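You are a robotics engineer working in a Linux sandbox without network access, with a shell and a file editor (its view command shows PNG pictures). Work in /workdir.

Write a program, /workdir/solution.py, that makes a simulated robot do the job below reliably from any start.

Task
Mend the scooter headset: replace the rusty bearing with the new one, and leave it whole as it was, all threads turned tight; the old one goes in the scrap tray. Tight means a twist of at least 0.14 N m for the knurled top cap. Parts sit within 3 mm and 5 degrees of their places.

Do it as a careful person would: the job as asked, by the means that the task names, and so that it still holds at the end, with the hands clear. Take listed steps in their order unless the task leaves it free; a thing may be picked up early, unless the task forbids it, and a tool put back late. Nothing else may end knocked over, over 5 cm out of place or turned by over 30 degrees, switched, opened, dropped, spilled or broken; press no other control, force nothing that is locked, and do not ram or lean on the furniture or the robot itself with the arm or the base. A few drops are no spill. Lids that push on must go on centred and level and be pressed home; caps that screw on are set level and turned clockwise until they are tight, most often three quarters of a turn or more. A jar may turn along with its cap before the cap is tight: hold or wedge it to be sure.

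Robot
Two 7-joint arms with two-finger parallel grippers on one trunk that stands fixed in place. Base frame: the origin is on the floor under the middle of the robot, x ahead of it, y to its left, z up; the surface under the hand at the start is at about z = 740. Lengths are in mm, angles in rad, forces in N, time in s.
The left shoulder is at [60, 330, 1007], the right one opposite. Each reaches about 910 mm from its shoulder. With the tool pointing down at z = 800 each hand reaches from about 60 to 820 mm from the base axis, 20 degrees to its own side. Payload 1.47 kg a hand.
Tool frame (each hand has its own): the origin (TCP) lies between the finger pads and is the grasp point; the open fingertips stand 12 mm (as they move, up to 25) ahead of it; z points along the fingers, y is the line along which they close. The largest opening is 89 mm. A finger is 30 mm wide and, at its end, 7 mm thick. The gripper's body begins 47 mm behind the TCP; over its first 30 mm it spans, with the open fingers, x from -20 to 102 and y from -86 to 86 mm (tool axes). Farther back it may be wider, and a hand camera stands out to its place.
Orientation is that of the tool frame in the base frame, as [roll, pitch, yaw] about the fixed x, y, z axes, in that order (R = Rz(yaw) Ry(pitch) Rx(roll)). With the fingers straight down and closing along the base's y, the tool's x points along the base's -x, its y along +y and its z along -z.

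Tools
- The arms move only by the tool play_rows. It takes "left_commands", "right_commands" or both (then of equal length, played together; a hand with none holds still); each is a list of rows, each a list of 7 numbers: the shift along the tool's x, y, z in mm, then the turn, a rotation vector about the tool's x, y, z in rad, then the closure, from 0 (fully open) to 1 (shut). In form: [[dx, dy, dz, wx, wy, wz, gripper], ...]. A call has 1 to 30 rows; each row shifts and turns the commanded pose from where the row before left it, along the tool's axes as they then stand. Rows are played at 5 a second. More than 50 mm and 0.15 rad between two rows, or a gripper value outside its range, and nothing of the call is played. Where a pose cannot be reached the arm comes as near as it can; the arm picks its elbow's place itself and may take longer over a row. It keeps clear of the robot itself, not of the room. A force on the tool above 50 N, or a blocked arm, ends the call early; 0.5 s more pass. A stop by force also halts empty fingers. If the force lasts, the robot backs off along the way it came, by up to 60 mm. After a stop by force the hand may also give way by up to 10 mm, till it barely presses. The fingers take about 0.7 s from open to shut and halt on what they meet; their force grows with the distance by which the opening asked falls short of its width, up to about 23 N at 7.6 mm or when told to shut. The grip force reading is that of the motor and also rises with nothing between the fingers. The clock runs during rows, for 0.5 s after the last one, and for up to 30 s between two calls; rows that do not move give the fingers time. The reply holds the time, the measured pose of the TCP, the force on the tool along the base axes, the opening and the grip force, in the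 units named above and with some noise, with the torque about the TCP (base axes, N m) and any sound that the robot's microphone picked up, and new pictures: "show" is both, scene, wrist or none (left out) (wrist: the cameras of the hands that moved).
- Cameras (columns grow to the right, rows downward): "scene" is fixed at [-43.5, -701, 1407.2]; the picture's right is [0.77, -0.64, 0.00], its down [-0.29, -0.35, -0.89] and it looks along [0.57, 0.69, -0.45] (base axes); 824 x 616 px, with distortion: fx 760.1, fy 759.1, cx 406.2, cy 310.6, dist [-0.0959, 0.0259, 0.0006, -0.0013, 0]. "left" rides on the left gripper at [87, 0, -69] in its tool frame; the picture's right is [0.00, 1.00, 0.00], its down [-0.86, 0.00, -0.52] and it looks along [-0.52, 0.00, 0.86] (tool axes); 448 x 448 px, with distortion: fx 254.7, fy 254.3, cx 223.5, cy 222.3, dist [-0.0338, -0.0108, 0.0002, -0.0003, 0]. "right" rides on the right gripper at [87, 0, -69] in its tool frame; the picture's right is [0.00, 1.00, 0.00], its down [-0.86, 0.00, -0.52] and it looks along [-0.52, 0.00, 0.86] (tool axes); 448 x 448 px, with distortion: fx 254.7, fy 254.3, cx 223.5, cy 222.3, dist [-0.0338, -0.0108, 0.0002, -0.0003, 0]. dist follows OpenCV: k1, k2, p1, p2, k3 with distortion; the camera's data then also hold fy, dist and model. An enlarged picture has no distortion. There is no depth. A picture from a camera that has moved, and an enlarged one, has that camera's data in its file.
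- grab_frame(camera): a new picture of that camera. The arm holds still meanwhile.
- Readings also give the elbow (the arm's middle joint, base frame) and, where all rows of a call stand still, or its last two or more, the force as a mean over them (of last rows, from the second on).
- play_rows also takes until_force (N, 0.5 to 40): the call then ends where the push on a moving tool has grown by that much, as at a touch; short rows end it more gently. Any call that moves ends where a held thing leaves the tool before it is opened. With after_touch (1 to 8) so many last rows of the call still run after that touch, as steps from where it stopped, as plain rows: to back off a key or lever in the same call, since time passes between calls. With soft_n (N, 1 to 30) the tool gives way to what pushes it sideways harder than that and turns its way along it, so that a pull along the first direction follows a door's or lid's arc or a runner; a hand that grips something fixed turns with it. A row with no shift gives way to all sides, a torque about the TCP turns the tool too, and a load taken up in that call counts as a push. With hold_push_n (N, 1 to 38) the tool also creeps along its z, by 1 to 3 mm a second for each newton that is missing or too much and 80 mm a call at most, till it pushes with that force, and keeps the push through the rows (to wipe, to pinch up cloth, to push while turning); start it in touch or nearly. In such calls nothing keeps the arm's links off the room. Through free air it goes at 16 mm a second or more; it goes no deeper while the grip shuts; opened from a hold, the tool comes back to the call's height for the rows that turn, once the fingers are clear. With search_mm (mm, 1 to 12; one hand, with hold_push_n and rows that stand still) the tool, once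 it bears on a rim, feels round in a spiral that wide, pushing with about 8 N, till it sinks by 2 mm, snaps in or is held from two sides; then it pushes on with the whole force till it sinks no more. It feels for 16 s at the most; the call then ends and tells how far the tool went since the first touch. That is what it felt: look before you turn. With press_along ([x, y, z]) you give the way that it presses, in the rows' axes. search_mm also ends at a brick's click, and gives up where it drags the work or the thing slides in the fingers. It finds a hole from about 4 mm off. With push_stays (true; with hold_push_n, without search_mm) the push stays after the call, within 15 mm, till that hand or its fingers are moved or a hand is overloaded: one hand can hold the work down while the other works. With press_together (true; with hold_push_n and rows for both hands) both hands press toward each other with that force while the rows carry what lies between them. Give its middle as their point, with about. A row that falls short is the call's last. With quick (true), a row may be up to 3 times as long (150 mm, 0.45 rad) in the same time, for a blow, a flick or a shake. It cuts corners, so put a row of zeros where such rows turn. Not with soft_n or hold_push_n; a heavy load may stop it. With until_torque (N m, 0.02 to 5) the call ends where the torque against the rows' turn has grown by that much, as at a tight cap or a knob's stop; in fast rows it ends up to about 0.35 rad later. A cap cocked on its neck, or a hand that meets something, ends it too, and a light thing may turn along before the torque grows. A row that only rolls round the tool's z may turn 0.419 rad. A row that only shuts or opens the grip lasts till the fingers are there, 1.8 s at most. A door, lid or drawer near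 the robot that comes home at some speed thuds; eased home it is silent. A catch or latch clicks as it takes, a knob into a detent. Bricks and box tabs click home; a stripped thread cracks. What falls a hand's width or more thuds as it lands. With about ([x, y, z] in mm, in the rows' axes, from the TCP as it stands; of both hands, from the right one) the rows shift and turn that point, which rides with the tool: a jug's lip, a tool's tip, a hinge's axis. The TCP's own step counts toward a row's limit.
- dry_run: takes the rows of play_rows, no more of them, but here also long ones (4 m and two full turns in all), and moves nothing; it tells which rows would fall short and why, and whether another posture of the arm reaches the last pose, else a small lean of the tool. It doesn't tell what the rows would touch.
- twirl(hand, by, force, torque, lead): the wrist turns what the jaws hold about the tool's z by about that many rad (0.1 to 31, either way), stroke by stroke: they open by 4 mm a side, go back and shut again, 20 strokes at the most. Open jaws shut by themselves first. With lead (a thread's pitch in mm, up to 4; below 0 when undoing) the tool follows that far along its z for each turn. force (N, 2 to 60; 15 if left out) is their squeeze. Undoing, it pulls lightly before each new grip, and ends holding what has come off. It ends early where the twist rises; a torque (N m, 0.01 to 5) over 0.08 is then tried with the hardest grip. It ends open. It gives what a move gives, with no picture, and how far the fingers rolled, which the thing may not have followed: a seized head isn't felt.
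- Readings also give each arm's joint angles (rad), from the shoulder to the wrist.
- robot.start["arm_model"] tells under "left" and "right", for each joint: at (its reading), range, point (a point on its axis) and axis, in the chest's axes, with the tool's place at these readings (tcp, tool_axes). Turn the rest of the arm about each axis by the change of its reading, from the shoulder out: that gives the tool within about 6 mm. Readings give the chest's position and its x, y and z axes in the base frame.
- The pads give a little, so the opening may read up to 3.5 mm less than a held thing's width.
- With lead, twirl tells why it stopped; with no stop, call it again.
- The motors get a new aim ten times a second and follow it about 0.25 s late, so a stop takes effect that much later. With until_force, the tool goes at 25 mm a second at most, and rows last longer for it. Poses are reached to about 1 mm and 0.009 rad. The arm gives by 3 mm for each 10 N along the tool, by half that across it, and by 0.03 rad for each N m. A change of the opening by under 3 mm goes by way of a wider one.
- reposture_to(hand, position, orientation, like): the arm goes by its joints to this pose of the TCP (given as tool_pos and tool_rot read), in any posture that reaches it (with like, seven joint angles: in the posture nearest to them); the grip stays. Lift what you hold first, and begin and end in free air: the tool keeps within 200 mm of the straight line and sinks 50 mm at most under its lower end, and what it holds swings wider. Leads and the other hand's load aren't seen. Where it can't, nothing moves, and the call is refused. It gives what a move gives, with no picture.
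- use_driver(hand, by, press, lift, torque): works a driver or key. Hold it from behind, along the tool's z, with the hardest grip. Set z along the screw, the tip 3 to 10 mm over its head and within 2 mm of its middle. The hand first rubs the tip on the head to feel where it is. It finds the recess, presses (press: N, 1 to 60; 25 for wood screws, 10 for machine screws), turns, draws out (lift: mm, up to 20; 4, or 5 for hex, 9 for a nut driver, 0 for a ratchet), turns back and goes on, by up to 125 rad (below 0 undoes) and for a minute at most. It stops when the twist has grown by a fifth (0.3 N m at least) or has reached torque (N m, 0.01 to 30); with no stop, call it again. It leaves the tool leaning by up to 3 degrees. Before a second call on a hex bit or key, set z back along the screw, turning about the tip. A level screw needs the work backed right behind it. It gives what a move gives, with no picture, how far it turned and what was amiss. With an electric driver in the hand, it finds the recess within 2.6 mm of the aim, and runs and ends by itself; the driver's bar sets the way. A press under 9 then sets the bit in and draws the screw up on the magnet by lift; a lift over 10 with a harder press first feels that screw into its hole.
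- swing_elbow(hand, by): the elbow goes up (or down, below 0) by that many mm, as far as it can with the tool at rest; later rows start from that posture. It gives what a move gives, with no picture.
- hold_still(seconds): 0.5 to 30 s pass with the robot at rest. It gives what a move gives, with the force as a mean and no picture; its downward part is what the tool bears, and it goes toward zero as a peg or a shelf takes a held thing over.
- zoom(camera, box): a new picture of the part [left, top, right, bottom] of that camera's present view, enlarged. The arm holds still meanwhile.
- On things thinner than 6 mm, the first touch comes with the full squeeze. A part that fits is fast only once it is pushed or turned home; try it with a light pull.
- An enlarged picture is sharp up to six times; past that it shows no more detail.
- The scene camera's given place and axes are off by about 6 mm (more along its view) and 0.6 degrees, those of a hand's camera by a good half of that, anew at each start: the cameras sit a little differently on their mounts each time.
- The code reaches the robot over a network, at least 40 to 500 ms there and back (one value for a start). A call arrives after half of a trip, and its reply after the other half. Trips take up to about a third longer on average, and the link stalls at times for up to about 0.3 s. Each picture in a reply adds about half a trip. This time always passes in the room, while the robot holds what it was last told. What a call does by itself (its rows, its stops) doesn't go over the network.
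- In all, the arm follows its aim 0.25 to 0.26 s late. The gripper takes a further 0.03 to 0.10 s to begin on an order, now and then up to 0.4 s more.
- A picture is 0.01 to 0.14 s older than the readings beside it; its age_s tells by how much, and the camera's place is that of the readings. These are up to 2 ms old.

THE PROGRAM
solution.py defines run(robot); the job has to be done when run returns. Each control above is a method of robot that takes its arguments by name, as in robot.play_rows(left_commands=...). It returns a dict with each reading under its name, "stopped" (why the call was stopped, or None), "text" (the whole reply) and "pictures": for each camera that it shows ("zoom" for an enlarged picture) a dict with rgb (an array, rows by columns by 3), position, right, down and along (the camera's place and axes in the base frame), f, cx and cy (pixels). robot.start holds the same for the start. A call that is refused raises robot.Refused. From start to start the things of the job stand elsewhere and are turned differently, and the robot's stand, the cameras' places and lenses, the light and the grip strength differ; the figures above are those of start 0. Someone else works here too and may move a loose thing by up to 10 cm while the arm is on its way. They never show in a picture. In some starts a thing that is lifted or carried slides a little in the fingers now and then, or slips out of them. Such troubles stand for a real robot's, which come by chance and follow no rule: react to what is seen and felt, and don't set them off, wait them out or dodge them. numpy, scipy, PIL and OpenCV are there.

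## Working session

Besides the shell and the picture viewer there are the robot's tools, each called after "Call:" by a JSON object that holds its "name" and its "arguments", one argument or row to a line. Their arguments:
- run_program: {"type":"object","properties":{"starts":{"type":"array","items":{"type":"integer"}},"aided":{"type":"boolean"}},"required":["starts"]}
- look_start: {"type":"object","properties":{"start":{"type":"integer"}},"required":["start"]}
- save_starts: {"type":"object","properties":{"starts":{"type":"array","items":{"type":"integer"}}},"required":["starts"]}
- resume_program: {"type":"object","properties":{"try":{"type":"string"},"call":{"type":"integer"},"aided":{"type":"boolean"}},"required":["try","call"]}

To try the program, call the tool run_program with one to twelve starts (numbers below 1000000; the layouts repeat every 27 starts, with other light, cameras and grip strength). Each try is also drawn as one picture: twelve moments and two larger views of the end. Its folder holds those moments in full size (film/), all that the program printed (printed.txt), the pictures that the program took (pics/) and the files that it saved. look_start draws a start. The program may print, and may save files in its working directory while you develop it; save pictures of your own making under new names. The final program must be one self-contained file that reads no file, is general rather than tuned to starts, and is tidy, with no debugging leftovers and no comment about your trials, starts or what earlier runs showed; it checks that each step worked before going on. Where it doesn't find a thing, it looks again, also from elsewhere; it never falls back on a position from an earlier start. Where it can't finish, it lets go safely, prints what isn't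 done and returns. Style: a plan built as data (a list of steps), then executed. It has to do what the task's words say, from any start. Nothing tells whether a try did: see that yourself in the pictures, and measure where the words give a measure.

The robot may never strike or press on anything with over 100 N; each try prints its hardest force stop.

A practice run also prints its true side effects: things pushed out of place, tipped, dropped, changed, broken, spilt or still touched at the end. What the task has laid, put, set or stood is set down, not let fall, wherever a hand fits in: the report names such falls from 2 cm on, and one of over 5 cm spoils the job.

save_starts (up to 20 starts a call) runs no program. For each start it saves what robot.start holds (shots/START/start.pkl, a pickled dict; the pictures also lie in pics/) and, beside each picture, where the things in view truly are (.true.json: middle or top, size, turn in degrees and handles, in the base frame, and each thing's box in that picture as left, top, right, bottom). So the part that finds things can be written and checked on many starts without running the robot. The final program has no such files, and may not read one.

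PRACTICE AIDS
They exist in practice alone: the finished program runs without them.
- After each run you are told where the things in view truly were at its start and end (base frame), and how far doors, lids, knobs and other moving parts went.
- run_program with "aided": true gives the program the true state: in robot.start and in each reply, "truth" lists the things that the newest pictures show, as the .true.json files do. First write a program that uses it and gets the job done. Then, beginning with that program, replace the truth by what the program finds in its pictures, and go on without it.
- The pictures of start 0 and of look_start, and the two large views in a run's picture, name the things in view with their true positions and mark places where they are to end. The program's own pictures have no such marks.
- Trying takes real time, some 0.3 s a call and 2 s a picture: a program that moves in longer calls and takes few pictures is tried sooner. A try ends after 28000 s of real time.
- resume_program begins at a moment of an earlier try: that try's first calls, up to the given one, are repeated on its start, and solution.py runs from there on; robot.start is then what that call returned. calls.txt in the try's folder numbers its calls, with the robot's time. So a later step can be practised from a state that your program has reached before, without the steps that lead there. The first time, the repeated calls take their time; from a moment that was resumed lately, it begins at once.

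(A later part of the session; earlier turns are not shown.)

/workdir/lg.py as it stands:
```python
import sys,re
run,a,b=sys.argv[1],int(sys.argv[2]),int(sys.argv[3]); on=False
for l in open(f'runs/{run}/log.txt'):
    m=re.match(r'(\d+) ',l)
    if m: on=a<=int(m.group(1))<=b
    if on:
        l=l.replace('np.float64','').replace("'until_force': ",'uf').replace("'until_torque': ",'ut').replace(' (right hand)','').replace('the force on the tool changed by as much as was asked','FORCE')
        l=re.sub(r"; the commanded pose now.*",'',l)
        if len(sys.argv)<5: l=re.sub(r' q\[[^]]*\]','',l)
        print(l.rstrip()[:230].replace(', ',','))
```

Call:
{"name": "run_program", "arguments": {
  "starts": [2,4,6,7,10,12,14,16,20,21,22,26],
  "aided": true
}}

```text
start 2: the program ran to its end; ended at 551 s after 272 calls; force stops 0; side effects: rusty bearing was dropped, not set down; picture: runs/016_start2/film.png
truly, at the start (base frame, mm): new bearing middle [311.0, 166.0, 766.0], turned -90.0 degrees; black dust cover middle [471.0, 16.0, 993.0], turned -90.0 degrees; gold headset spacer middle [471.0, 16.0, 1004.0], turned -90.0 degrees; purple headset spacer middle [471.0, 16.0, 1013.0], turned -90.0 degrees; orange bar clamp middle [471.0, 11.0, 1038.0], turned -90.0 degrees; knurled top cap middle [471.0, 16.0, 1059.0], turned -90.0 degrees; rusty bearing middle [471.0, 16.0, 981.0], turned -90.0 degrees; scrap tray top [467.0, 161.0, 756.0], turned 3.0 degrees; teal scooter middle [471.0, -194.0, 906.0], turned -90.0 degrees
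truly, at the end (base frame, mm): new bearing middle [344.0, 2.0, 762.0], turned -88.0 degrees; blue centring ring middle [321.0, -13.0, 756.0], turned -92.0 degrees; black dust cover middle [330.0, -334.0, 757.0], turned -94.0 degrees; gold headset spacer middle [315.0, 229.0, 757.0], turned -92.0 degrees; purple headset spacer middle [320.0, 47.0, 757.0], turned -89.0 degrees; orange bar clamp middle [319.0, 339.0, 772.0], turned 85.0 degrees; knurled top cap middle [334.0, 112.0, 765.0], turned 172.0 degrees; rusty bearing middle [349.0, -57.0, 756.0], turned -87.0 degrees; scrap tray top [467.0, 161.0, 756.0], turned 3.0 degrees; repair board middle [396.0, -64.0, 787.0], turned -90.0 degrees; teal scooter middle [471.0, -193.0, 906.0], turned -90.0 degrees; scrap tray middle [467.0, 161.0, 764.0], turned -177.0 degrees; headset leaflet middle [750.0, -97.0, 873.0], turned -101.0 degrees
The headset is mended.
calls 272 pics 57 t 550.5

start 4: the program ran to its end; ended at 540 s after 270 calls; force stops 0; side effects: rusty bearing was dropped, not set down; picture: runs/016_start4/film.png
truly, at the start (base frame, mm): new bearing middle [461.0, 116.0, 766.0], turned -90.0 degrees; black dust cover middle [621.0, -34.0, 993.0], turned -90.0 degrees; gold headset spacer middle [621.0, -34.0, 1004.0], turned -90.0 degrees; purple headset spacer middle [621.0, -34.0, 1013.0], turned -90.0 degrees; orange bar clamp middle [621.0, -39.0, 1038.0], turned -90.0 degrees; knurled top cap middle [621.0, -33.0, 1059.0], turned -90.0 degrees; rusty bearing middle [621.0, -34.0, 981.0], turned -90.0 degrees; scrap tray top [606.0, 176.0, 756.0], turned 90.0 degrees
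truly, at the end (base frame, mm): new bearing middle [502.0, -296.0, 756.0], turned -92.0 degrees; blue centring ring middle [548.0, -167.0, 756.0], turned -86.0 degrees; black dust cover middle [450.0, 27.0, 757.0], turned -94.0 degrees; gold headset spacer middle [465.0, -245.0, 757.0], turned -87.0 degrees; purple headset spacer middle [497.0, -164.0, 757.0], turned -85.0 degrees; orange bar clamp middle [528.0, -119.0, 771.0], turned -40.0 degrees; knurled top cap middle [457.0, -19.0, 764.0], turned 36.0 degrees; rusty bearing middle [489.0, -165.0, 765.0], turned -93.0 degrees; scrap tray top [606.0, 177.0, 756.0], turned 90.0 degrees; teal scooter middle [621.0, -243.0, 906.0], turned -90.0 degrees; repair board middle [546.0, -113.0, 787.0], turned -90.0 degrees; headset leaflet middle [897.0, -272.0, 873.0], turned -91.0 degrees
The headset is mended.
calls 270 pics 57 t 539.6

start 6: the program ran to its end; ended at 463 s after 270 calls; force stops 0; side effects: rusty bearing was dropped, not set down; picture: runs/016_start6/film.png
truly, at the start (base frame, mm): new bearing middle [461.0, 116.0, 766.0], turned -90.0 degrees; black dust cover middle [621.0, -34.0, 993.0], turned -90.0 degrees; gold headset spacer middle [621.0, -34.0, 1004.0], turned -90.0 degrees; purple headset spacer middle [621.0, -34.0, 1013.0], turned -90.0 degrees; orange bar clamp middle [621.0, -39.0, 1038.0], turned -90.0 degrees; knurled top cap middle [621.0, -33.0, 1059.0], turned -90.0 degrees; rusty bearing middle [621.0, -34.0, 981.0], turned -90.0 degrees; scrap tray top [603.0, 105.0, 756.0], turned -168.0 degrees
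truly, at the end (base frame, mm): new bearing middle [501.0, -327.0, 756.0], turned -78.0 degrees; blue centring ring middle [484.0, -178.0, 756.0], turned -88.0 degrees; black dust cover middle [551.0, -131.0, 757.0], turned -90.0 degrees; gold headset spacer middle [471.0, -74.0, 757.0], turned -91.0 degrees; purple headset spacer middle [469.0, -134.0, 757.0], turned -90.0 degrees; orange bar clamp middle [493.0, 37.0, 778.0], turned 168.0 degrees; knurled top cap middle [459.0, -4.0, 764.0], turned 49.0 degrees; rusty bearing middle [503.0, -171.0, 762.0], turned -78.0 degrees; scrap tray top [603.0, 105.0, 756.0], turned -168.0 degrees; teal scooter middle [621.0, -244.0, 906.0], turned -90.0 degrees; repair board middle [546.0, -114.0, 787.0], turned -90.0 degrees; headset leaflet middle [913.0, -260.0, 873.0], turned -83.0 degrees
The headset is mended.
calls 270 pics 57 t 462.9

start 7: the program ran to its end; ended at 567 s after 265 calls; force stops 0; side effects: rusty bearing was dropped, not set down; picture: runs/016_start7/film.png
truly, at the start (base frame, mm): new bearing middle [461.0, 116.0, 766.0], turned -90.0 degrees; black dust cover middle [621.0, -34.0, 993.0], turned -90.0 degrees; gold headset spacer middle [621.0, -34.0, 1004.0], turned -90.0 degrees; purple headset spacer middle [621.0, -34.0, 1013.0], turned -90.0 degrees; orange bar clamp middle [621.0, -39.0, 1038.0], turned -90.0 degrees; knurled top cap middle [621.0, -34.0, 1059.0], turned -90.0 degrees; rusty bearing middle [621.0, -34.0, 981.0], turned -90.0 degrees; scrap tray top [606.0, 176.0, 756.0], turned 90.0 degrees
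truly, at the end (base frame, mm): new bearing middle [484.0, -36.0, 756.0], turned -90.0 degrees; blue centring ring middle [471.0, 48.0, 756.0], turned -89.0 degrees; black dust cover middle [474.0, -286.0, 757.0], turned -98.0 degrees; gold headset spacer middle [470.0, -214.0, 757.0], turned -88.0 degrees; purple headset spacer middle [457.0, -155.0, 757.0], turned -87.0 degrees; orange bar clamp middle [527.0, -81.0, 771.0], turned 1.0 degrees; knurled top cap middle [440.0, -5.0, 765.0], turned 23.0 degrees; rusty bearing middle [491.0, -137.0, 756.0], turned -83.0 degrees; scrap tray top [606.0, 177.0, 756.0], turned 90.0 degrees; repair board middle [546.0, -113.0, 787.0], turned -90.0 degrees; teal scooter middle [621.0, -243.0, 906.0], turned -90.0 degrees; scrap tray middle [606.0, 177.0, 764.0], turned -90.0 degrees
The headset is mended.
calls 265 pics 57 t 565.8

start 10: the program ran to its end; ended at 566 s after 264 calls; force stops 0; side effects: rusty bearing on the floor; top cap on the floor; rusty bearing was dropped, not set down; picture: runs/016_start10/film.png
truly, at the start (base frame, mm): new bearing middle [311.0, 166.0, 766.0], turned -90.0 degrees; black dust cover middle [471.0, 16.0, 993.0], turned -90.0 degrees; gold headset spacer middle [471.0, 16.0, 1004.0], turned -90.0 degrees; purple headset spacer middle [471.0, 16.0, 1013.0], turned -90.0 degrees; orange bar clamp middle [471.0, 11.0, 1038.0], turned -90.0 degrees; knurled top cap middle [471.0, 16.0, 1059.0], turned -90.0 degrees; rusty bearing middle [471.0, 16.0, 981.0], turned -90.0 degrees; scrap tray top [437.0, 184.0, 756.0], turned 94.0 degrees; teal scooter middle [471.0, -194.0, 906.0], turned -90.0 degrees
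truly, at the end (base frame, mm): new bearing middle [351.0, -63.0, 756.0], turned -91.0 degrees; blue centring ring middle [323.0, -339.0, 756.0], turned -90.0 degrees; black dust cover middle [319.0, 307.0, 757.0], turned -88.0 degrees; gold headset spacer middle [364.0, 148.0, 757.0], turned -76.0 degrees; purple headset spacer middle [312.0, 235.0, 757.0], turned -90.0 degrees; orange bar clamp middle [364.0, 98.0, 771.0], turned 13.0 degrees; knurled top cap middle [227.0, 165.0, 13.0], turned -137.0 degrees; rusty bearing middle [211.0, 150.0, 28.0], turned -45.0 degrees; scrap tray top [443.0, 184.0, 756.0], turned 97.0 degrees; teal scooter middle [471.0, -194.0, 906.0], turned -90.0 degrees; repair board middle [396.0, -64.0, 787.0], turned -90.0 degrees; scrap tray middle [443.0, 184.0, 764.0], turned -83.0 degrees; headset leaflet middle [776.0, -111.0, 873.0], turned -97.0 degrees
The headset is mended.
calls 264 pics 57 t 564.7

start 12: the program ran to its end; ended at 487 s after 267 calls; force stops 0; side effects: rusty bearing was dropped, not set down; picture: runs/016_start12/film.png
truly, at the start (base frame, mm): new bearing middle [361.0, 116.0, 766.0], turned -90.0 degrees; black dust cover middle [521.0, -34.0, 993.0], turned -90.0 degrees; gold headset spacer middle [521.0, -34.0, 1004.0], turned -90.0 degrees; purple headset spacer middle [521.0, -34.0, 1013.0], turned -90.0 degrees; orange bar clamp middle [521.0, -39.0, 1038.0], turned -90.0 degrees; knurled top cap middle [521.0, -34.0, 1059.0], turned -90.0 degrees; rusty bearing middle [521.0, -34.0, 981.0], turned -90.0 degrees; scrap tray top [506.0, 176.0, 756.0], turned 90.0 degrees
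truly, at the end (base frame, mm): new bearing middle [401.0, -243.0, 762.0], turned -91.0 degrees; blue centring ring middle [426.0, -241.0, 756.0], turned -91.0 degrees; black dust cover middle [365.0, -271.0, 757.0], turned -90.0 degrees; gold headset spacer middle [431.0, -179.0, 757.0], turned -90.0 degrees; purple headset spacer middle [343.0, -45.0, 757.0], turned -90.0 degrees; orange bar clamp middle [398.0, 32.0, 771.0], turned 26.0 degrees; knurled top cap middle [378.0, 187.0, 764.0], turned 21.0 degrees; rusty bearing middle [403.0, -149.0, 756.0], turned -90.0 degrees; scrap tray top [506.0, 176.0, 756.0], turned 90.0 degrees; teal scooter middle [521.0, -243.0, 906.0], turned -90.0 degrees; repair board middle [446.0, -114.0, 787.0], turned -90.0 degrees; headset leaflet middle [792.0, -229.0, 873.0], turned -75.0 degrees
The headset is mended.
calls 267 pics 57 t 486.2

start 14: the program ran to its end; ended at 478 s after 264 calls; force stops 0; side effects: rusty bearing was dropped, not set down; picture: runs/016_start14/film.png
truly, at the start (base frame, mm): new bearing middle [411.0, 116.0, 766.0], turned -90.0 degrees; black dust cover middle [571.0, -34.0, 993.0], turned -90.0 degrees; gold headset spacer middle [571.0, -34.0, 1004.0], turned -90.0 degrees; purple headset spacer middle [571.0, -34.0, 1013.0], turned -90.0 degrees; orange bar clamp middle [571.0, -39.0, 1038.0], turned -90.0 degrees; knurled top cap middle [571.0, -34.0, 1059.0], turned -90.0 degrees; rusty bearing middle [571.0, -34.0, 981.0], turned -90.0 degrees; scrap tray top [550.0, 112.0, 756.0], turned 159.0 degrees
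truly, at the end (base frame, mm): new bearing middle [452.0, -237.0, 756.0], turned -37.0 degrees; blue centring ring middle [418.0, -283.0, 756.0], turned -90.0 degrees; black dust cover middle [428.0, -15.0, 757.0], turned -93.0 degrees; gold headset spacer middle [415.0, -212.0, 757.0], turned -89.0 degrees; purple headset spacer middle [420.0, -159.0, 757.0], turned -89.0 degrees; orange bar clamp middle [370.0, -95.0, 771.0], turned -171.0 degrees; knurled top cap middle [442.0, 140.0, 765.0], turned 54.0 degrees; rusty bearing middle [449.0, -55.0, 756.0], turned -91.0 degrees; scrap tray top [550.0, 112.0, 756.0], turned 159.0 degrees; teal scooter middle [571.0, -244.0, 906.0], turned -90.0 degrees; repair board middle [496.0, -114.0, 787.0], turned -90.0 degrees; scrap tray middle [550.0, 112.0, 764.0], turned -21.0 degrees; headset leaflet middle [864.0, -303.0, 873.0], turned -90.0 degrees
The headset is mended.
calls 264 pics 57 t 477.3

start 16: the program ran to its end; ended at 344 s after 179 calls; force stops 0; side effects: none; picture: runs/016_start16/film.png
truly, at the start (base frame, mm): new bearing middle [461.0, 116.0, 766.0], turned -90.0 degrees; black dust cover middle [621.0, -34.0, 993.0], turned -90.0 degrees; gold headset spacer middle [621.0, -34.0, 1004.0], turned -90.0 degrees; purple headset spacer middle [621.0, -34.0, 1013.0], turned -90.0 degrees; orange bar clamp middle [621.0, -39.0, 1038.0], turned -90.0 degrees; knurled top cap middle [621.0, -33.0, 1059.0], turned -90.0 degrees; rusty bearing middle [621.0, -34.0, 981.0], turned -90.0 degrees; scrap tray top [579.0, 125.0, 756.0], turned -141.0 degrees; teal scooter middle [621.0, -243.0, 906.0], turned -90.0 degrees
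truly, at the end (base frame, mm): new bearing middle [461.0, 116.0, 766.0], turned -90.0 degrees; black dust cover middle [621.0, -34.0, 993.0], turned -90.0 degrees; gold headset spacer middle [621.0, -34.0, 1004.0], turned -90.0 degrees; purple headset spacer middle [621.0, -34.0, 1013.0], turned -90.0 degrees; orange bar clamp middle [621.0, -39.0, 1038.0], turned -90.0 degrees; knurled top cap middle [454.0, -14.0, 764.0], turned 3.0 degrees; rusty bearing middle [621.0, -34.0, 981.0], turned -90.0 degrees; scrap tray top [579.0, 125.0, 756.0], turned -141.0 degrees; teal scooter middle [621.0, -244.0, 906.0], turned -90.0 degrees; headset leaflet middle [924.0, -239.0, 873.0], turned -77.0 degrees; repair board middle [546.0, -114.0, 787.0], turned -90.0 degrees
  ! call 150 t302.2 pull_off:bar<take:bar: the bar clamp slipped out of the fingers
  ! call 162 t319.8 search:bar<locate:bar: the bar clamp is not to be seen
  ! call 179 t344.0 search:bar<locate:bar: the bar clamp is not to be seen
Could not fall.
calls 179 pics 37 t 344.0

start 20: the program ran to its end; ended at 504 s after 269 calls; force stops 0; side effects: rusty bearing was dropped, not set down; picture: runs/016_start20/film.png
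truly, at the start (base frame, mm): new bearing middle [461.0, 116.0, 766.0], turned -90.0 degrees; black dust cover middle [621.0, -34.0, 993.0], turned -90.0 degrees; gold headset spacer middle [621.0, -34.0, 1004.0], turned -90.0 degrees; purple headset spacer middle [621.0, -34.0, 1013.0], turned -90.0 degrees; orange bar clamp middle [621.0, -39.0, 1038.0], turned -90.0 degrees; knurled top cap middle [621.0, -33.0, 1059.0], turned -90.0 degrees; rusty bearing middle [621.0, -34.0, 981.0], turned -90.0 degrees; scrap tray top [583.0, 139.0, 756.0], turned 42.0 degrees
truly, at the end (base frame, mm): new bearing middle [501.0, -296.0, 756.0], turned -32.0 degrees; blue centring ring middle [477.0, -254.0, 756.0], turned -88.0 degrees; black dust cover middle [530.0, -168.0, 757.0], turned -92.0 degrees; gold headset spacer middle [471.0, -195.0, 757.0], turned -88.0 degrees; purple headset spacer middle [475.0, -133.0, 757.0], turned -88.0 degrees; orange bar clamp middle [524.0, 31.0, 771.0], turned 61.0 degrees; knurled top cap middle [470.0, -16.0, 765.0], turned 12.0 degrees; rusty bearing middle [505.0, -128.0, 762.0], turned -92.0 degrees; scrap tray top [583.0, 140.0, 756.0], turned 42.0 degrees; teal scooter middle [621.0, -243.0, 906.0], turned -90.0 degrees; repair board middle [546.0, -113.0, 787.0], turned -90.0 degrees; headset leaflet middle [898.0, -174.0, 873.0], turned -89.0 degrees
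The headset is mended.
calls 269 pics 57 t 503.7

start 21: the program ran to its end; ended at 475 s after 274 calls; force stops 0; side effects: rusty bearing was dropped, not set down; picture: runs/016_start21/film.png
truly, at the start (base frame, mm): new bearing middle [461.0, 116.0, 766.0], turned -90.0 degrees; black dust cover middle [621.0, -34.0, 993.0], turned -90.0 degrees; gold headset spacer middle [621.0, -34.0, 1004.0], turned -90.0 degrees; purple headset spacer middle [621.0, -34.0, 1013.0], turned -90.0 degrees; orange bar clamp middle [621.0, -39.0, 1038.0], turned -90.0 degrees; knurled top cap middle [621.0, -34.0, 1059.0], turned -90.0 degrees; rusty bearing middle [621.0, -34.0, 981.0], turned -90.0 degrees; scrap tray top [582.0, 136.0, 756.0], turned -69.0 degrees
truly, at the end (base frame, mm): new bearing middle [500.0, -77.0, 770.0], turned -95.0 degrees; blue centring ring middle [472.0, 41.0, 756.0], turned -91.0 degrees; black dust cover middle [470.0, -266.0, 757.0], turned -92.0 degrees; gold headset spacer middle [467.0, -197.0, 757.0], turned -91.0 degrees; purple headset spacer middle [471.0, -133.0, 757.0], turned -89.0 degrees; orange bar clamp middle [540.0, -79.0, 770.0], turned -7.0 degrees; knurled top cap middle [453.0, -18.0, 765.0], turned 22.0 degrees; rusty bearing middle [502.0, -145.0, 762.0], turned -86.0 degrees; scrap tray top [582.0, 136.0, 756.0], turned -69.0 degrees; teal scooter middle [621.0, -244.0, 906.0], turned -90.0 degrees; repair board middle [546.0, -114.0, 787.0], turned -90.0 degrees; scrap tray middle [582.0, 136.0, 764.0], turned 111.0 degrees
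The headset is mended.
calls 274 pics 57 t 475.1

start 22: the program ran to its end; ended at 532 s after 291 calls; force stops 0; side effects: rusty bearing was dropped, not set down; picture: runs/016_start22/film.png
truly, at the start (base frame, mm): new bearing middle [411.0, 116.0, 766.0], turned -90.0 degrees; black dust cover middle [571.0, -34.0, 993.0], turned -90.0 degrees; gold headset spacer middle [571.0, -34.0, 1004.0], turned -90.0 degrees; purple headset spacer middle [571.0, -34.0, 1013.0], turned -90.0 degrees; orange bar clamp middle [571.0, -39.0, 1038.0], turned -90.0 degrees; knurled top cap middle [571.0, -34.0, 1059.0], turned -90.0 degrees; rusty bearing middle [571.0, -34.0, 981.0], turned -90.0 degrees; scrap tray top [553.0, 122.0, 756.0], turned -83.0 degrees
truly, at the end (base frame, mm): new bearing middle [425.0, 0.0, 756.0], turned -87.0 degrees; blue centring ring middle [422.0, -197.0, 756.0], turned -89.0 degrees; black dust cover middle [514.0, -77.0, 757.0], turned 8.0 degrees; gold headset spacer middle [487.0, -125.0, 757.0], turned -83.0 degrees; purple headset spacer middle [422.0, -138.0, 757.0], turned -93.0 degrees; orange bar clamp middle [466.0, -24.0, 772.0], turned 87.0 degrees; knurled top cap middle [418.0, 191.0, 765.0], turned 15.0 degrees; rusty bearing middle [451.0, -290.0, 756.0], turned -90.0 degrees; scrap tray top [553.0, 122.0, 756.0], turned -83.0 degrees; repair board middle [496.0, -114.0, 787.0], turned -90.0 degrees; scrap tray middle [553.0, 122.0, 764.0], turned 97.0 degrees; teal scooter middle [571.0, -244.0, 906.0], turned -90.0 degrees; headset leaflet middle [831.0, -161.0, 873.0], turned -83.0 degrees
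  ! call 181 t341.8 pull_off:purple<take:purple: the purple spacer sticks on the steerer
The headset is mended.
calls 291 pics 60 t 531.9

start 26: the program ran to its end; ended at 579 s after 268 calls; force stops 0; side effects: rusty bearing was dropped, not set down; picture: runs/016_start26/film.png
truly, at the start (base frame, mm): new bearing middle [361.0, 166.0, 766.0], turned -90.0 degrees; black dust cover middle [521.0, 16.0, 993.0], turned -90.0 degrees; gold headset spacer middle [521.0, 16.0, 1004.0], turned -90.0 degrees; purple headset spacer middle [521.0, 16.0, 1013.0], turned -90.0 degrees; orange bar clamp middle [521.0, 11.0, 1038.0], turned -90.0 degrees; knurled top cap middle [521.0, 16.0, 1059.0], turned -90.0 degrees; rusty bearing middle [521.0, 16.0, 981.0], turned -90.0 degrees; scrap tray top [479.0, 178.0, 756.0], turned 163.0 degrees; teal scooter middle [521.0, -194.0, 906.0], turned -90.0 degrees
truly, at the end (base frame, mm): new bearing middle [399.0, -51.0, 766.0], turned -19.0 degrees; blue centring ring middle [373.0, -77.0, 756.0], turned -90.0 degrees; black dust cover middle [370.0, -256.0, 757.0], turned -90.0 degrees; gold headset spacer middle [366.0, 77.0, 757.0], turned -88.0 degrees; purple headset spacer middle [427.0, -42.0, 757.0], turned -84.0 degrees; orange bar clamp middle [328.0, -3.0, 771.0], turned -173.0 degrees; knurled top cap middle [551.0, 479.0, 752.0], turned -83.0 degrees; rusty bearing middle [485.0, -145.0, 756.0], turned -157.0 degrees; scrap tray top [477.0, 170.0, 756.0], turned 168.0 degrees; teal scooter middle [521.0, -194.0, 906.0], turned -90.0 degrees; repair board middle [446.0, -65.0, 787.0], turned -90.0 degrees; scrap tray middle [477.0, 170.0, 764.0], turned -12.0 degrees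; headset leaflet middle [825.0, -115.0, 873.0], turned -99.0 degrees
The headset is mended.
calls 268 pics 57 t 578.4
```

```bash
cd /workdir; for p in "top cap" "bar clamp" purple gold dust centring rusty new; do grep -H "^FALL $p" runs/016_*/log.txt | sed -E 's#runs/016_start##; s#/log.txt:FALL##; s/\.[0-9]//g; s/, .foot.*//; s/, /,/g; s/ size \[[^]]*\]//; s/\{.tilt.: /tilt/; s/headset|spacer|bearing|centring|cover|bar |top //g' | tr '\n' '|' ; echo; done; grep DRY runs/016_start2/log.txt; python3 lg.py 016_start16 143 152; python3 lg.py 016_start22 168 200 | cut -c1-150
```

```text
10 cap from [85,-129] h335 to [246,-148] z-739 yaw -136 tilt180|12 cap from [147,-232] h265 to [145,-219] z12 yaw 21 tilt41|14 cap from [153,-226] h195 to [127,-173] z13 yaw 54 tilt180|16 cap from [149,-19] h336 to [166,-20] z12 yaw 3 tilt41|2 cap from [63,-99] h335 to [135,-95] z13 yaw 172 tilt180|20 cap from [149,-10] h230 to [151,-16] z13 yaw 12 tilt0|21 cap from [148,-16] h334 to [167,-16] z13 yaw 22 tilt0|22 cap from [153,-224] h194 to [152,-224] z13 yaw 15 tilt0|26 cap from [87,-129] h333 to [-29,-464] z0 yaw -83 tilt41|4 cap from [150,-5] h336 to [164,-13] z12 yaw 36 tilt41|6 cap from [154,-19] h196 to [154,-19] z13 yaw 21 tilt0|7 cap from [150,-20] h301 to [181,-27] z13 yaw 23 tilt0|
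10 clamp from [150,-38] h231 to [149,-85] z26 yaw -2 tilt90|12 clamp from [151,-1] h232 to [124,-64] z19 yaw 26 tilt90|14 clamp from [149,101] h197 to [198,60] z19 yaw -171 tilt90|2 clamp from [150,-230] h340 to [150,-321] z20 yaw 85 tilt180|20 clamp from [88,60] h338 to [98,-62] z19 yaw 61 tilt90|21 clamp from [120,78] h339 to [79,44] z19 yaw -7 tilt90|22 clamp from [119,84] h339 to [103,-9] z20 yaw 87 tilt180|26 clamp from [149,54] h267 to [193,16] z19 yaw -173 tilt90|4 clamp from [147,101] h229 to [93,87] z19 yaw -39 tilt90|6 clamp from [91,61] h341 to [126,-71] z26 yaw 102 tilt90|7 clamp from [150,100] h339 to [94,49] z19 yaw 1 tilt90|
10 purple  from [152,-217] h226 to [159,-220] z5 yaw -90 tilt0|12 purple  from [148,11] h299 to [179,12] z5 yaw -90 tilt0|14 purple  from [148,121] h159 to [148,124] z5 yaw -89 tilt0|2 purple  from [149,-30] h262 to [149,-30] z5 yaw -89 tilt0|20 purple  from [148,101] h195 to [147,101] z5 yaw -88 tilt0|21 purple  from [150,100] h126 to [148,98] z5 yaw -89 tilt0|22 purple  from [146,103] h158 to [147,104] z5 yaw -93 tilt0|26 purple  from [88,50] h332 to [93,55] z5 yaw -84 tilt0|4 purple  from [123,125] h330 to [125,131] z5 yaw -86 tilt0|6 purple  from [151,101] h121 to [150,99] z5 yaw -90 tilt0|7 purple  from [150,109] h298 to [164,123] z5 yaw -87 tilt0|
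10 gold  from [76,-139] h329 to [107,-133] z5 yaw -76 tilt180|12 gold  from [85,132] h332 to [91,146] z5 yaw -90 tilt0|14 gold  from [149,179] h330 to [153,177] z5 yaw -89 tilt0|2 gold  from [149,-210] h160 to [153,-211] z5 yaw -92 tilt0|20 gold  from [151,161] h158 to [150,163] z5 yaw -88 tilt0|21 gold  from [152,161] h261 to [152,162] z5 yaw -91 tilt0|22 gold  from [73,81] h332 to [80,91] z5 yaw -85 tilt0|26 gold  from [150,-61] h330 to [155,-62] z5 yaw -88 tilt0|4 gold  from [145,191] h296 to [157,213] z5 yaw -87 tilt0|6 gold  from [147,40] h160 to [148,39] z5 yaw -91 tilt0|7 gold  from [149,180] h124 to [151,182] z5 yaw -88 tilt0|
10 dust  from [153,-290] h261 to [152,-292] z5 yaw -88 tilt0|12 dust  from [152,230] h228 to [156,237] z5 yaw -91 tilt0|14 dust  from [149,-17] h194 to [140,-18] z5 yaw -93 tilt0|2 dust  from [153,349] h263 to [138,351] z5 yaw -94 tilt0|20 dust  from [85,133] h331 to [92,136] z5 yaw -92 tilt0|21 dust  from [152,230] h123 to [149,231] z5 yaw -92 tilt0|22 dust  from [75,80] h332 to [55,43] z5 yaw 8 tilt180|26 dust  from [149,272] h190 to [151,270] z5 yaw -90 tilt0|4 dust  from [150,-79] h263 to [172,-58] z5 yaw -94 tilt0|6 dust  from [74,84] h329 to [68,96] z5 yaw -90 tilt0|7 dust  from [150,250] h264 to [147,254] z5 yaw -98 tilt0|
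10  ring from [148,353] h194 to [148,353] z4 yaw -90 tilt0|12  ring from [100,206] h330 to [96,208] z4 yaw -91 tilt0|14  ring from [147,240] h331 to [150,248] z4 yaw -90 tilt0|2  ring from [150,29] h158 to [147,30] z4 yaw -92 tilt0|20  ring from [148,222] h262 to [145,222] z4 yaw -88 tilt0|21  ring from [149,-78] h262 to [147,-76] z4 yaw -91 tilt0|22  ring from [147,162] h161 to [147,163] z4 yaw -89 tilt0|26  ring from [148,89] h157 to [147,91] z4 yaw -90 tilt0|4  ring from [73,135] h330 to [74,135] z4 yaw -86 tilt0|6  ring from [124,132] h331 to [134,143] z4 yaw -88 tilt0|7  ring from [150,-80] h125 to [150,-79] z4 yaw -89 tilt0|
10 rusty  from [42,108] h330 to [261,-135] z-724 yaw -46 tilt40|12 rusty  from [122,113] h124 to [119,116] z4 yaw -90 tilt0|14 rusty  from [120,18] h194 to [119,20] z4 yaw -91 tilt0|2 rusty  from [119,71] h227 to [119,73] z4 yaw -87 tilt0|20 rusty  from [121,96] h227 to [117,96] z10 yaw -92 tilt17|21 rusty  from [119,110] h193 to [117,110] z10 yaw -86 tilt16|22 rusty  from [118,255] h126 to [118,256] z4 yaw -90 tilt0|26 rusty  from [58,131] h329 to [35,159] z4 yaw -157 tilt180|4 rusty  from [118,119] h161 to [133,133] z13 yaw -93 tilt25|6 rusty  from [121,135] h193 to [116,136] z10 yaw -78 tilt18|7 rusty  from [120,89] h297 to [130,105] z4 yaw -83 tilt0|
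10 new  from [121,77] h122 to [120,77] z4 yaw -91 tilt0|12 new  from [122,208] h158 to [121,210] z10 yaw -91 tilt16|14 new  from [116,203] h158 to [116,202] z4 yaw -37 tilt0|2 new  from [120,15] h159 to [124,14] z10 yaw -88 tilt16|20 new  from [119,259] h228 to [121,264] z4 yaw -32 tilt0|21 new  from [120,26] h328 to [119,42] z18 yaw -95 tilt49|22 new  from [144,-37] h330 to [144,-34] z4 yaw -87 tilt0|26 new  from [118,67] h261 to [121,65] z14 yaw -19 tilt2|4 new  from [118,265] h330 to [120,264] z4 yaw -92 tilt0|6 new  from [118,292] h194 to [118,292] z4 yaw -78 tilt0|7 new  from [140,-7] h330 to [137,4] z4 yaw -90 tilt0|
DRY {'stopped': None, 'text': 'every row is in reach', 'every row is in reach': '', 'pictures': {}}
DRY {'stopped': None, 'text': "right hand would fall short: row 6, 7, 8, 9, 10, 11, 12 (row 6: the arm would meet the robot's body; short by 12.0 mm and 0.035 rad; no clear posture reaches the last pose from here; it does with the tool turned by [0.367, 0.0, 0.367] rad about the base axes)", 'right hand would fall short': "row 6, 7, 8, 9, 10, 11, 12 (row 6: the arm would meet the robot's body; short by 12.0 mm and 0.035 rad; no clear posture reaches the last pose from here; it does with the tool turned by [0.367, 0.0, 0.367] rad about the base axes)", 'pictures': {}}
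DRY {'stopped': None, 'text': 'right hand would fall short: row 10, 11, 12 (row 10: the arm is stretched; short by 11.0 mm and 0.017 rad; no clear posture reaches the last pose from here)', 'right hand would fall short': 'row 10, 11, 12 (row 10: the arm is stretched; short by 11.0 mm and 0.017 rad; no clear posture reaches the last pose from here)', 'pictures': {}}
143 t289.9 travel:purple<shows_on_top:bar 6  p[621.3,-91.4,1114.6] h90.2 w89.3 F[-0.1,-0.22,0.26] T-0.01
144 PIC 22 shows_on_top:bar<pull_off:bar
      fit_circles [619.63,-35.1,1056.94] d[-0.5,-0.3,0.0] share 0.83
145 t292.1 travel:bar<pull_off:bar 6  p[618.8,-40.7,1109.0] h90.2 w89.3 F[-0.32,-0.32,-0.26] T-0.03
146 t293.9 close_on:bar<pull_off:bar 3  p[618.8,-40.8,1109.0] h90.2 w58.3 F[-0.07,0.0,0.01] T-0.05
147 t296.8 close_on:bar<pull_off:bar 7 {uf8} p[620.4,-41.8,1065.6] h90.4 w58.3 F[-0.4,0.08,-0.19] T0.02
148 t298.1 close_on:bar<pull_off:bar 3  p[619.3,-41.3,1065.6] h90.4 w58.3 F[0.03,-0.37,-0.47] T-0.01
149 t299.7 close_on:bar<pull_off:bar 3  p[619.4,-41.1,1066.3] h90.3 w39.7 F[0.3,0.18,1.32] T-0.02
150 t302.2 pull_off:bar<take:bar 13 {uf8} p[619.5,-41.8,1099.9] h90.2 w0.0 F[0.3,0.0,0.4] T-0.01 ['stopped in row 9: the held thing left the tool; the commanded pose is now the measured one']
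!!! the bar clamp slipped out of the fingers
151 t304.1 pick_up:bar<take:bar 3  p[619.5,-41.8,1100.0] h90.2 w58.2 F[-0.01,-0.03,-0.16] T0.02
152 t306.6 travel:purple<overlook 9  p[508.6,-101.0,1144.5] h90.2 w58.2 F[-0.3,-0.14,-0.15] T-0.03
168 t320.2 travel:purple<pull_off:purple 6  p[569.8,-40.5,1109.6] h90.7 w89.0 F[-0.22,-0.14,0.07] T0.01
169 t321.9 close_on:purple<pull_off:purple 3  p[569.8,-40.6,1109.6] h90.7 w53.0 F[-0.01,0.02,0.03] T-0.02
170 t325.8 close_on:purple<pull_off:purple 10 {uf8} p[569.3,-39.7,1038.3] h90.7 w53.0 F[-0.37,0.08,0.0] T0.01
171 t327.1 close_on:purple<pull_off:purple 3  p[570.1,-40.5,1038.4] h90.7 w53.0 F[-0.22,-0.02,-0.12] T0.0
172 t328.6 close_on:purple<pull_off:purple 3  p[570.2,-40.6,1038.4] h90.7 w35.6 F[-0.02,-0.02,0.22] T-0.01
173 t331.4 pull_off:purple<take:purple 15 {uf8} p[570.1,-41.1,1072.6] h90.7 w28.2 F[0.7,-0.7,-3.8] T-0.03 ["stopped in row 10: FORCE
174 t332.5 pull_off:purple<take:purple 2  p[570.2,-41.2,1072.6] h90.7 w28.2 F[0.48,-0.95,-2.36] T0.0
175 t333.9 pull_off:purple<take:purple 8 {uf10} p[570.5,-41.1,1073.0] h91.1 w28.2 F[1.3,-0.8,-4.2] T0.01 ["stopped in row 4: FORCE
176 t335.0 pull_off:purple<take:purple 2  p[570.3,-41.1,1073.0] h91.2 w28.2 F[0.62,-0.42,-2.26] T0.0
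177 t336.4 pull_off:purple<take:purple 8 {uf12} p[570.4,-40.8,1074.8] h91.0 w28.2 F[0.5,-0.8,-2.8] T-0.02 ["stopped in row 4: FORCE
178 t337.5 pull_off:purple<take:purple 2  p[570.4,-40.9,1074.8] h90.9 w28.2 F[0.86,0.17,0.16] T0.18
179 t339.0 pull_off:purple<take:purple 7 {uf14} p[569.2,-39.7,1079.2] h90.6 w28.2 F[0.5,2.2,1.8] T-0.06 ["stopped in row 4: FORCE
180 t340.1 pull_off:purple<take:purple 2  p[569.6,-39.8,1079.2] h90.6 w28.2 F[0.35,1.29,3.0] T0.0
181 t341.8 pull_off:purple<take:purple 3  p[569.7,-40.2,1075.8] h90.6 w53.2 F[-0.1,0.13,0.39] T0.01
!!! the purple spacer sticks on the steerer
182 t343.7 travel:purple<shows_on_top:purple 6  p[572.1,-89.2,1115.1] h90.9 w53.2 F[-0.26,-0.26,-0.23] T-0.01
183 PIC 30 shows_on_top:purple<pull_off:purple
      fit_circles [569.31,-33.68,1057.15] d[-0.3,-0.0,-0.0] share 0.83
184 t345.9 travel:purple<pull_off:purple 6  p[569.9,-40.9,1108.3] h90.9 w53.2 F[-0.05,0.14,-0.03] T-0.02
185 t347.2 close_on:purple<pull_off:purple 3  p[569.8,-41.0,1108.4] h90.9 w53.2 F[-0.1,0.01,-0.06] T0.01
186 t351.1 close_on:purple<pull_off:purple 10 {uf8} p[568.0,-41.4,1038.5] h90.4 w53.2 F[0.06,0.01,-0.27] T0.0
187 t352.4 close_on:purple<pull_off:purple 3  p[568.1,-41.6,1038.4] h90.9 w53.2 F[-0.19,0.09,0.21] T0.0
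188 t353.6 close_on:purple<pull_off:purple 3  p[569.9,-39.8,1038.0] h91.0 w53.2 F[-0.03,-0.09,-0.36] T-0.04
189 t355.0 close_on:purple<pull_off:purple 3  p[569.7,-39.8,1038.0] h90.4 w53.2 F[-0.31,0.33,-0.05] T0.02
190 t356.4 close_on:purple<pull_off:purple 3  p[569.9,-39.8,1038.1] h90.5 w35.5 F[0.0,0.32,0.12] T0.01
191 t360.1 pull_off:purple<take:purple 15 {uf8} p[568.1,-39.2,1099.7] h90.8 w35.5 F[-0.02,0.16,-0.31] T0.03
192 PIC 31 see_in_hand:purple<take:purple
      fit_circles [566.84,-33.09,1080.01] d[-1.2,-0.5,0.3] share 0.60
193 t362.3 travel:purple<fall:purple 5  p[569.1,-38.6,1110.1] h90.8 w35.5 F[-0.17,-0.09,-0.29] T0.01
194 t365.6 fall:purple 10  p[422.6,-143.5,937.8] h90.6 w89.0 F[0.6,1.2,-0.3] T0.0 ['heard: thud']
195 t367.2 fall:purple 5  p[422.7,-143.5,938.1] h90.6 w89.0 F[-0.14,0.01,0.02] T0.03
196 PIC 32 fall:purple
197 t369.2 travel:purple<fall:purple 5  p[423.0,-145.2,949.8] h90.6 w89.0 F[0.26,-0.27,0.13] T-0.05
198 PIC 33 fall:purple
199 t371.2 travel:purple<fall:purple 5  p[421.8,-145.1,930.6] h91.0 w89.0 F[0.18,0.0,-0.32] T-0.02
200 PIC 34 fall:purple
FALL purple spacer from [146.7,103.2] h158 to [147.3,104.3] z5 size [36.0,35.0,10.0] yaw -93.0 {'tilt': 0,'foot_top_z': [752.0,762.0]}
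```

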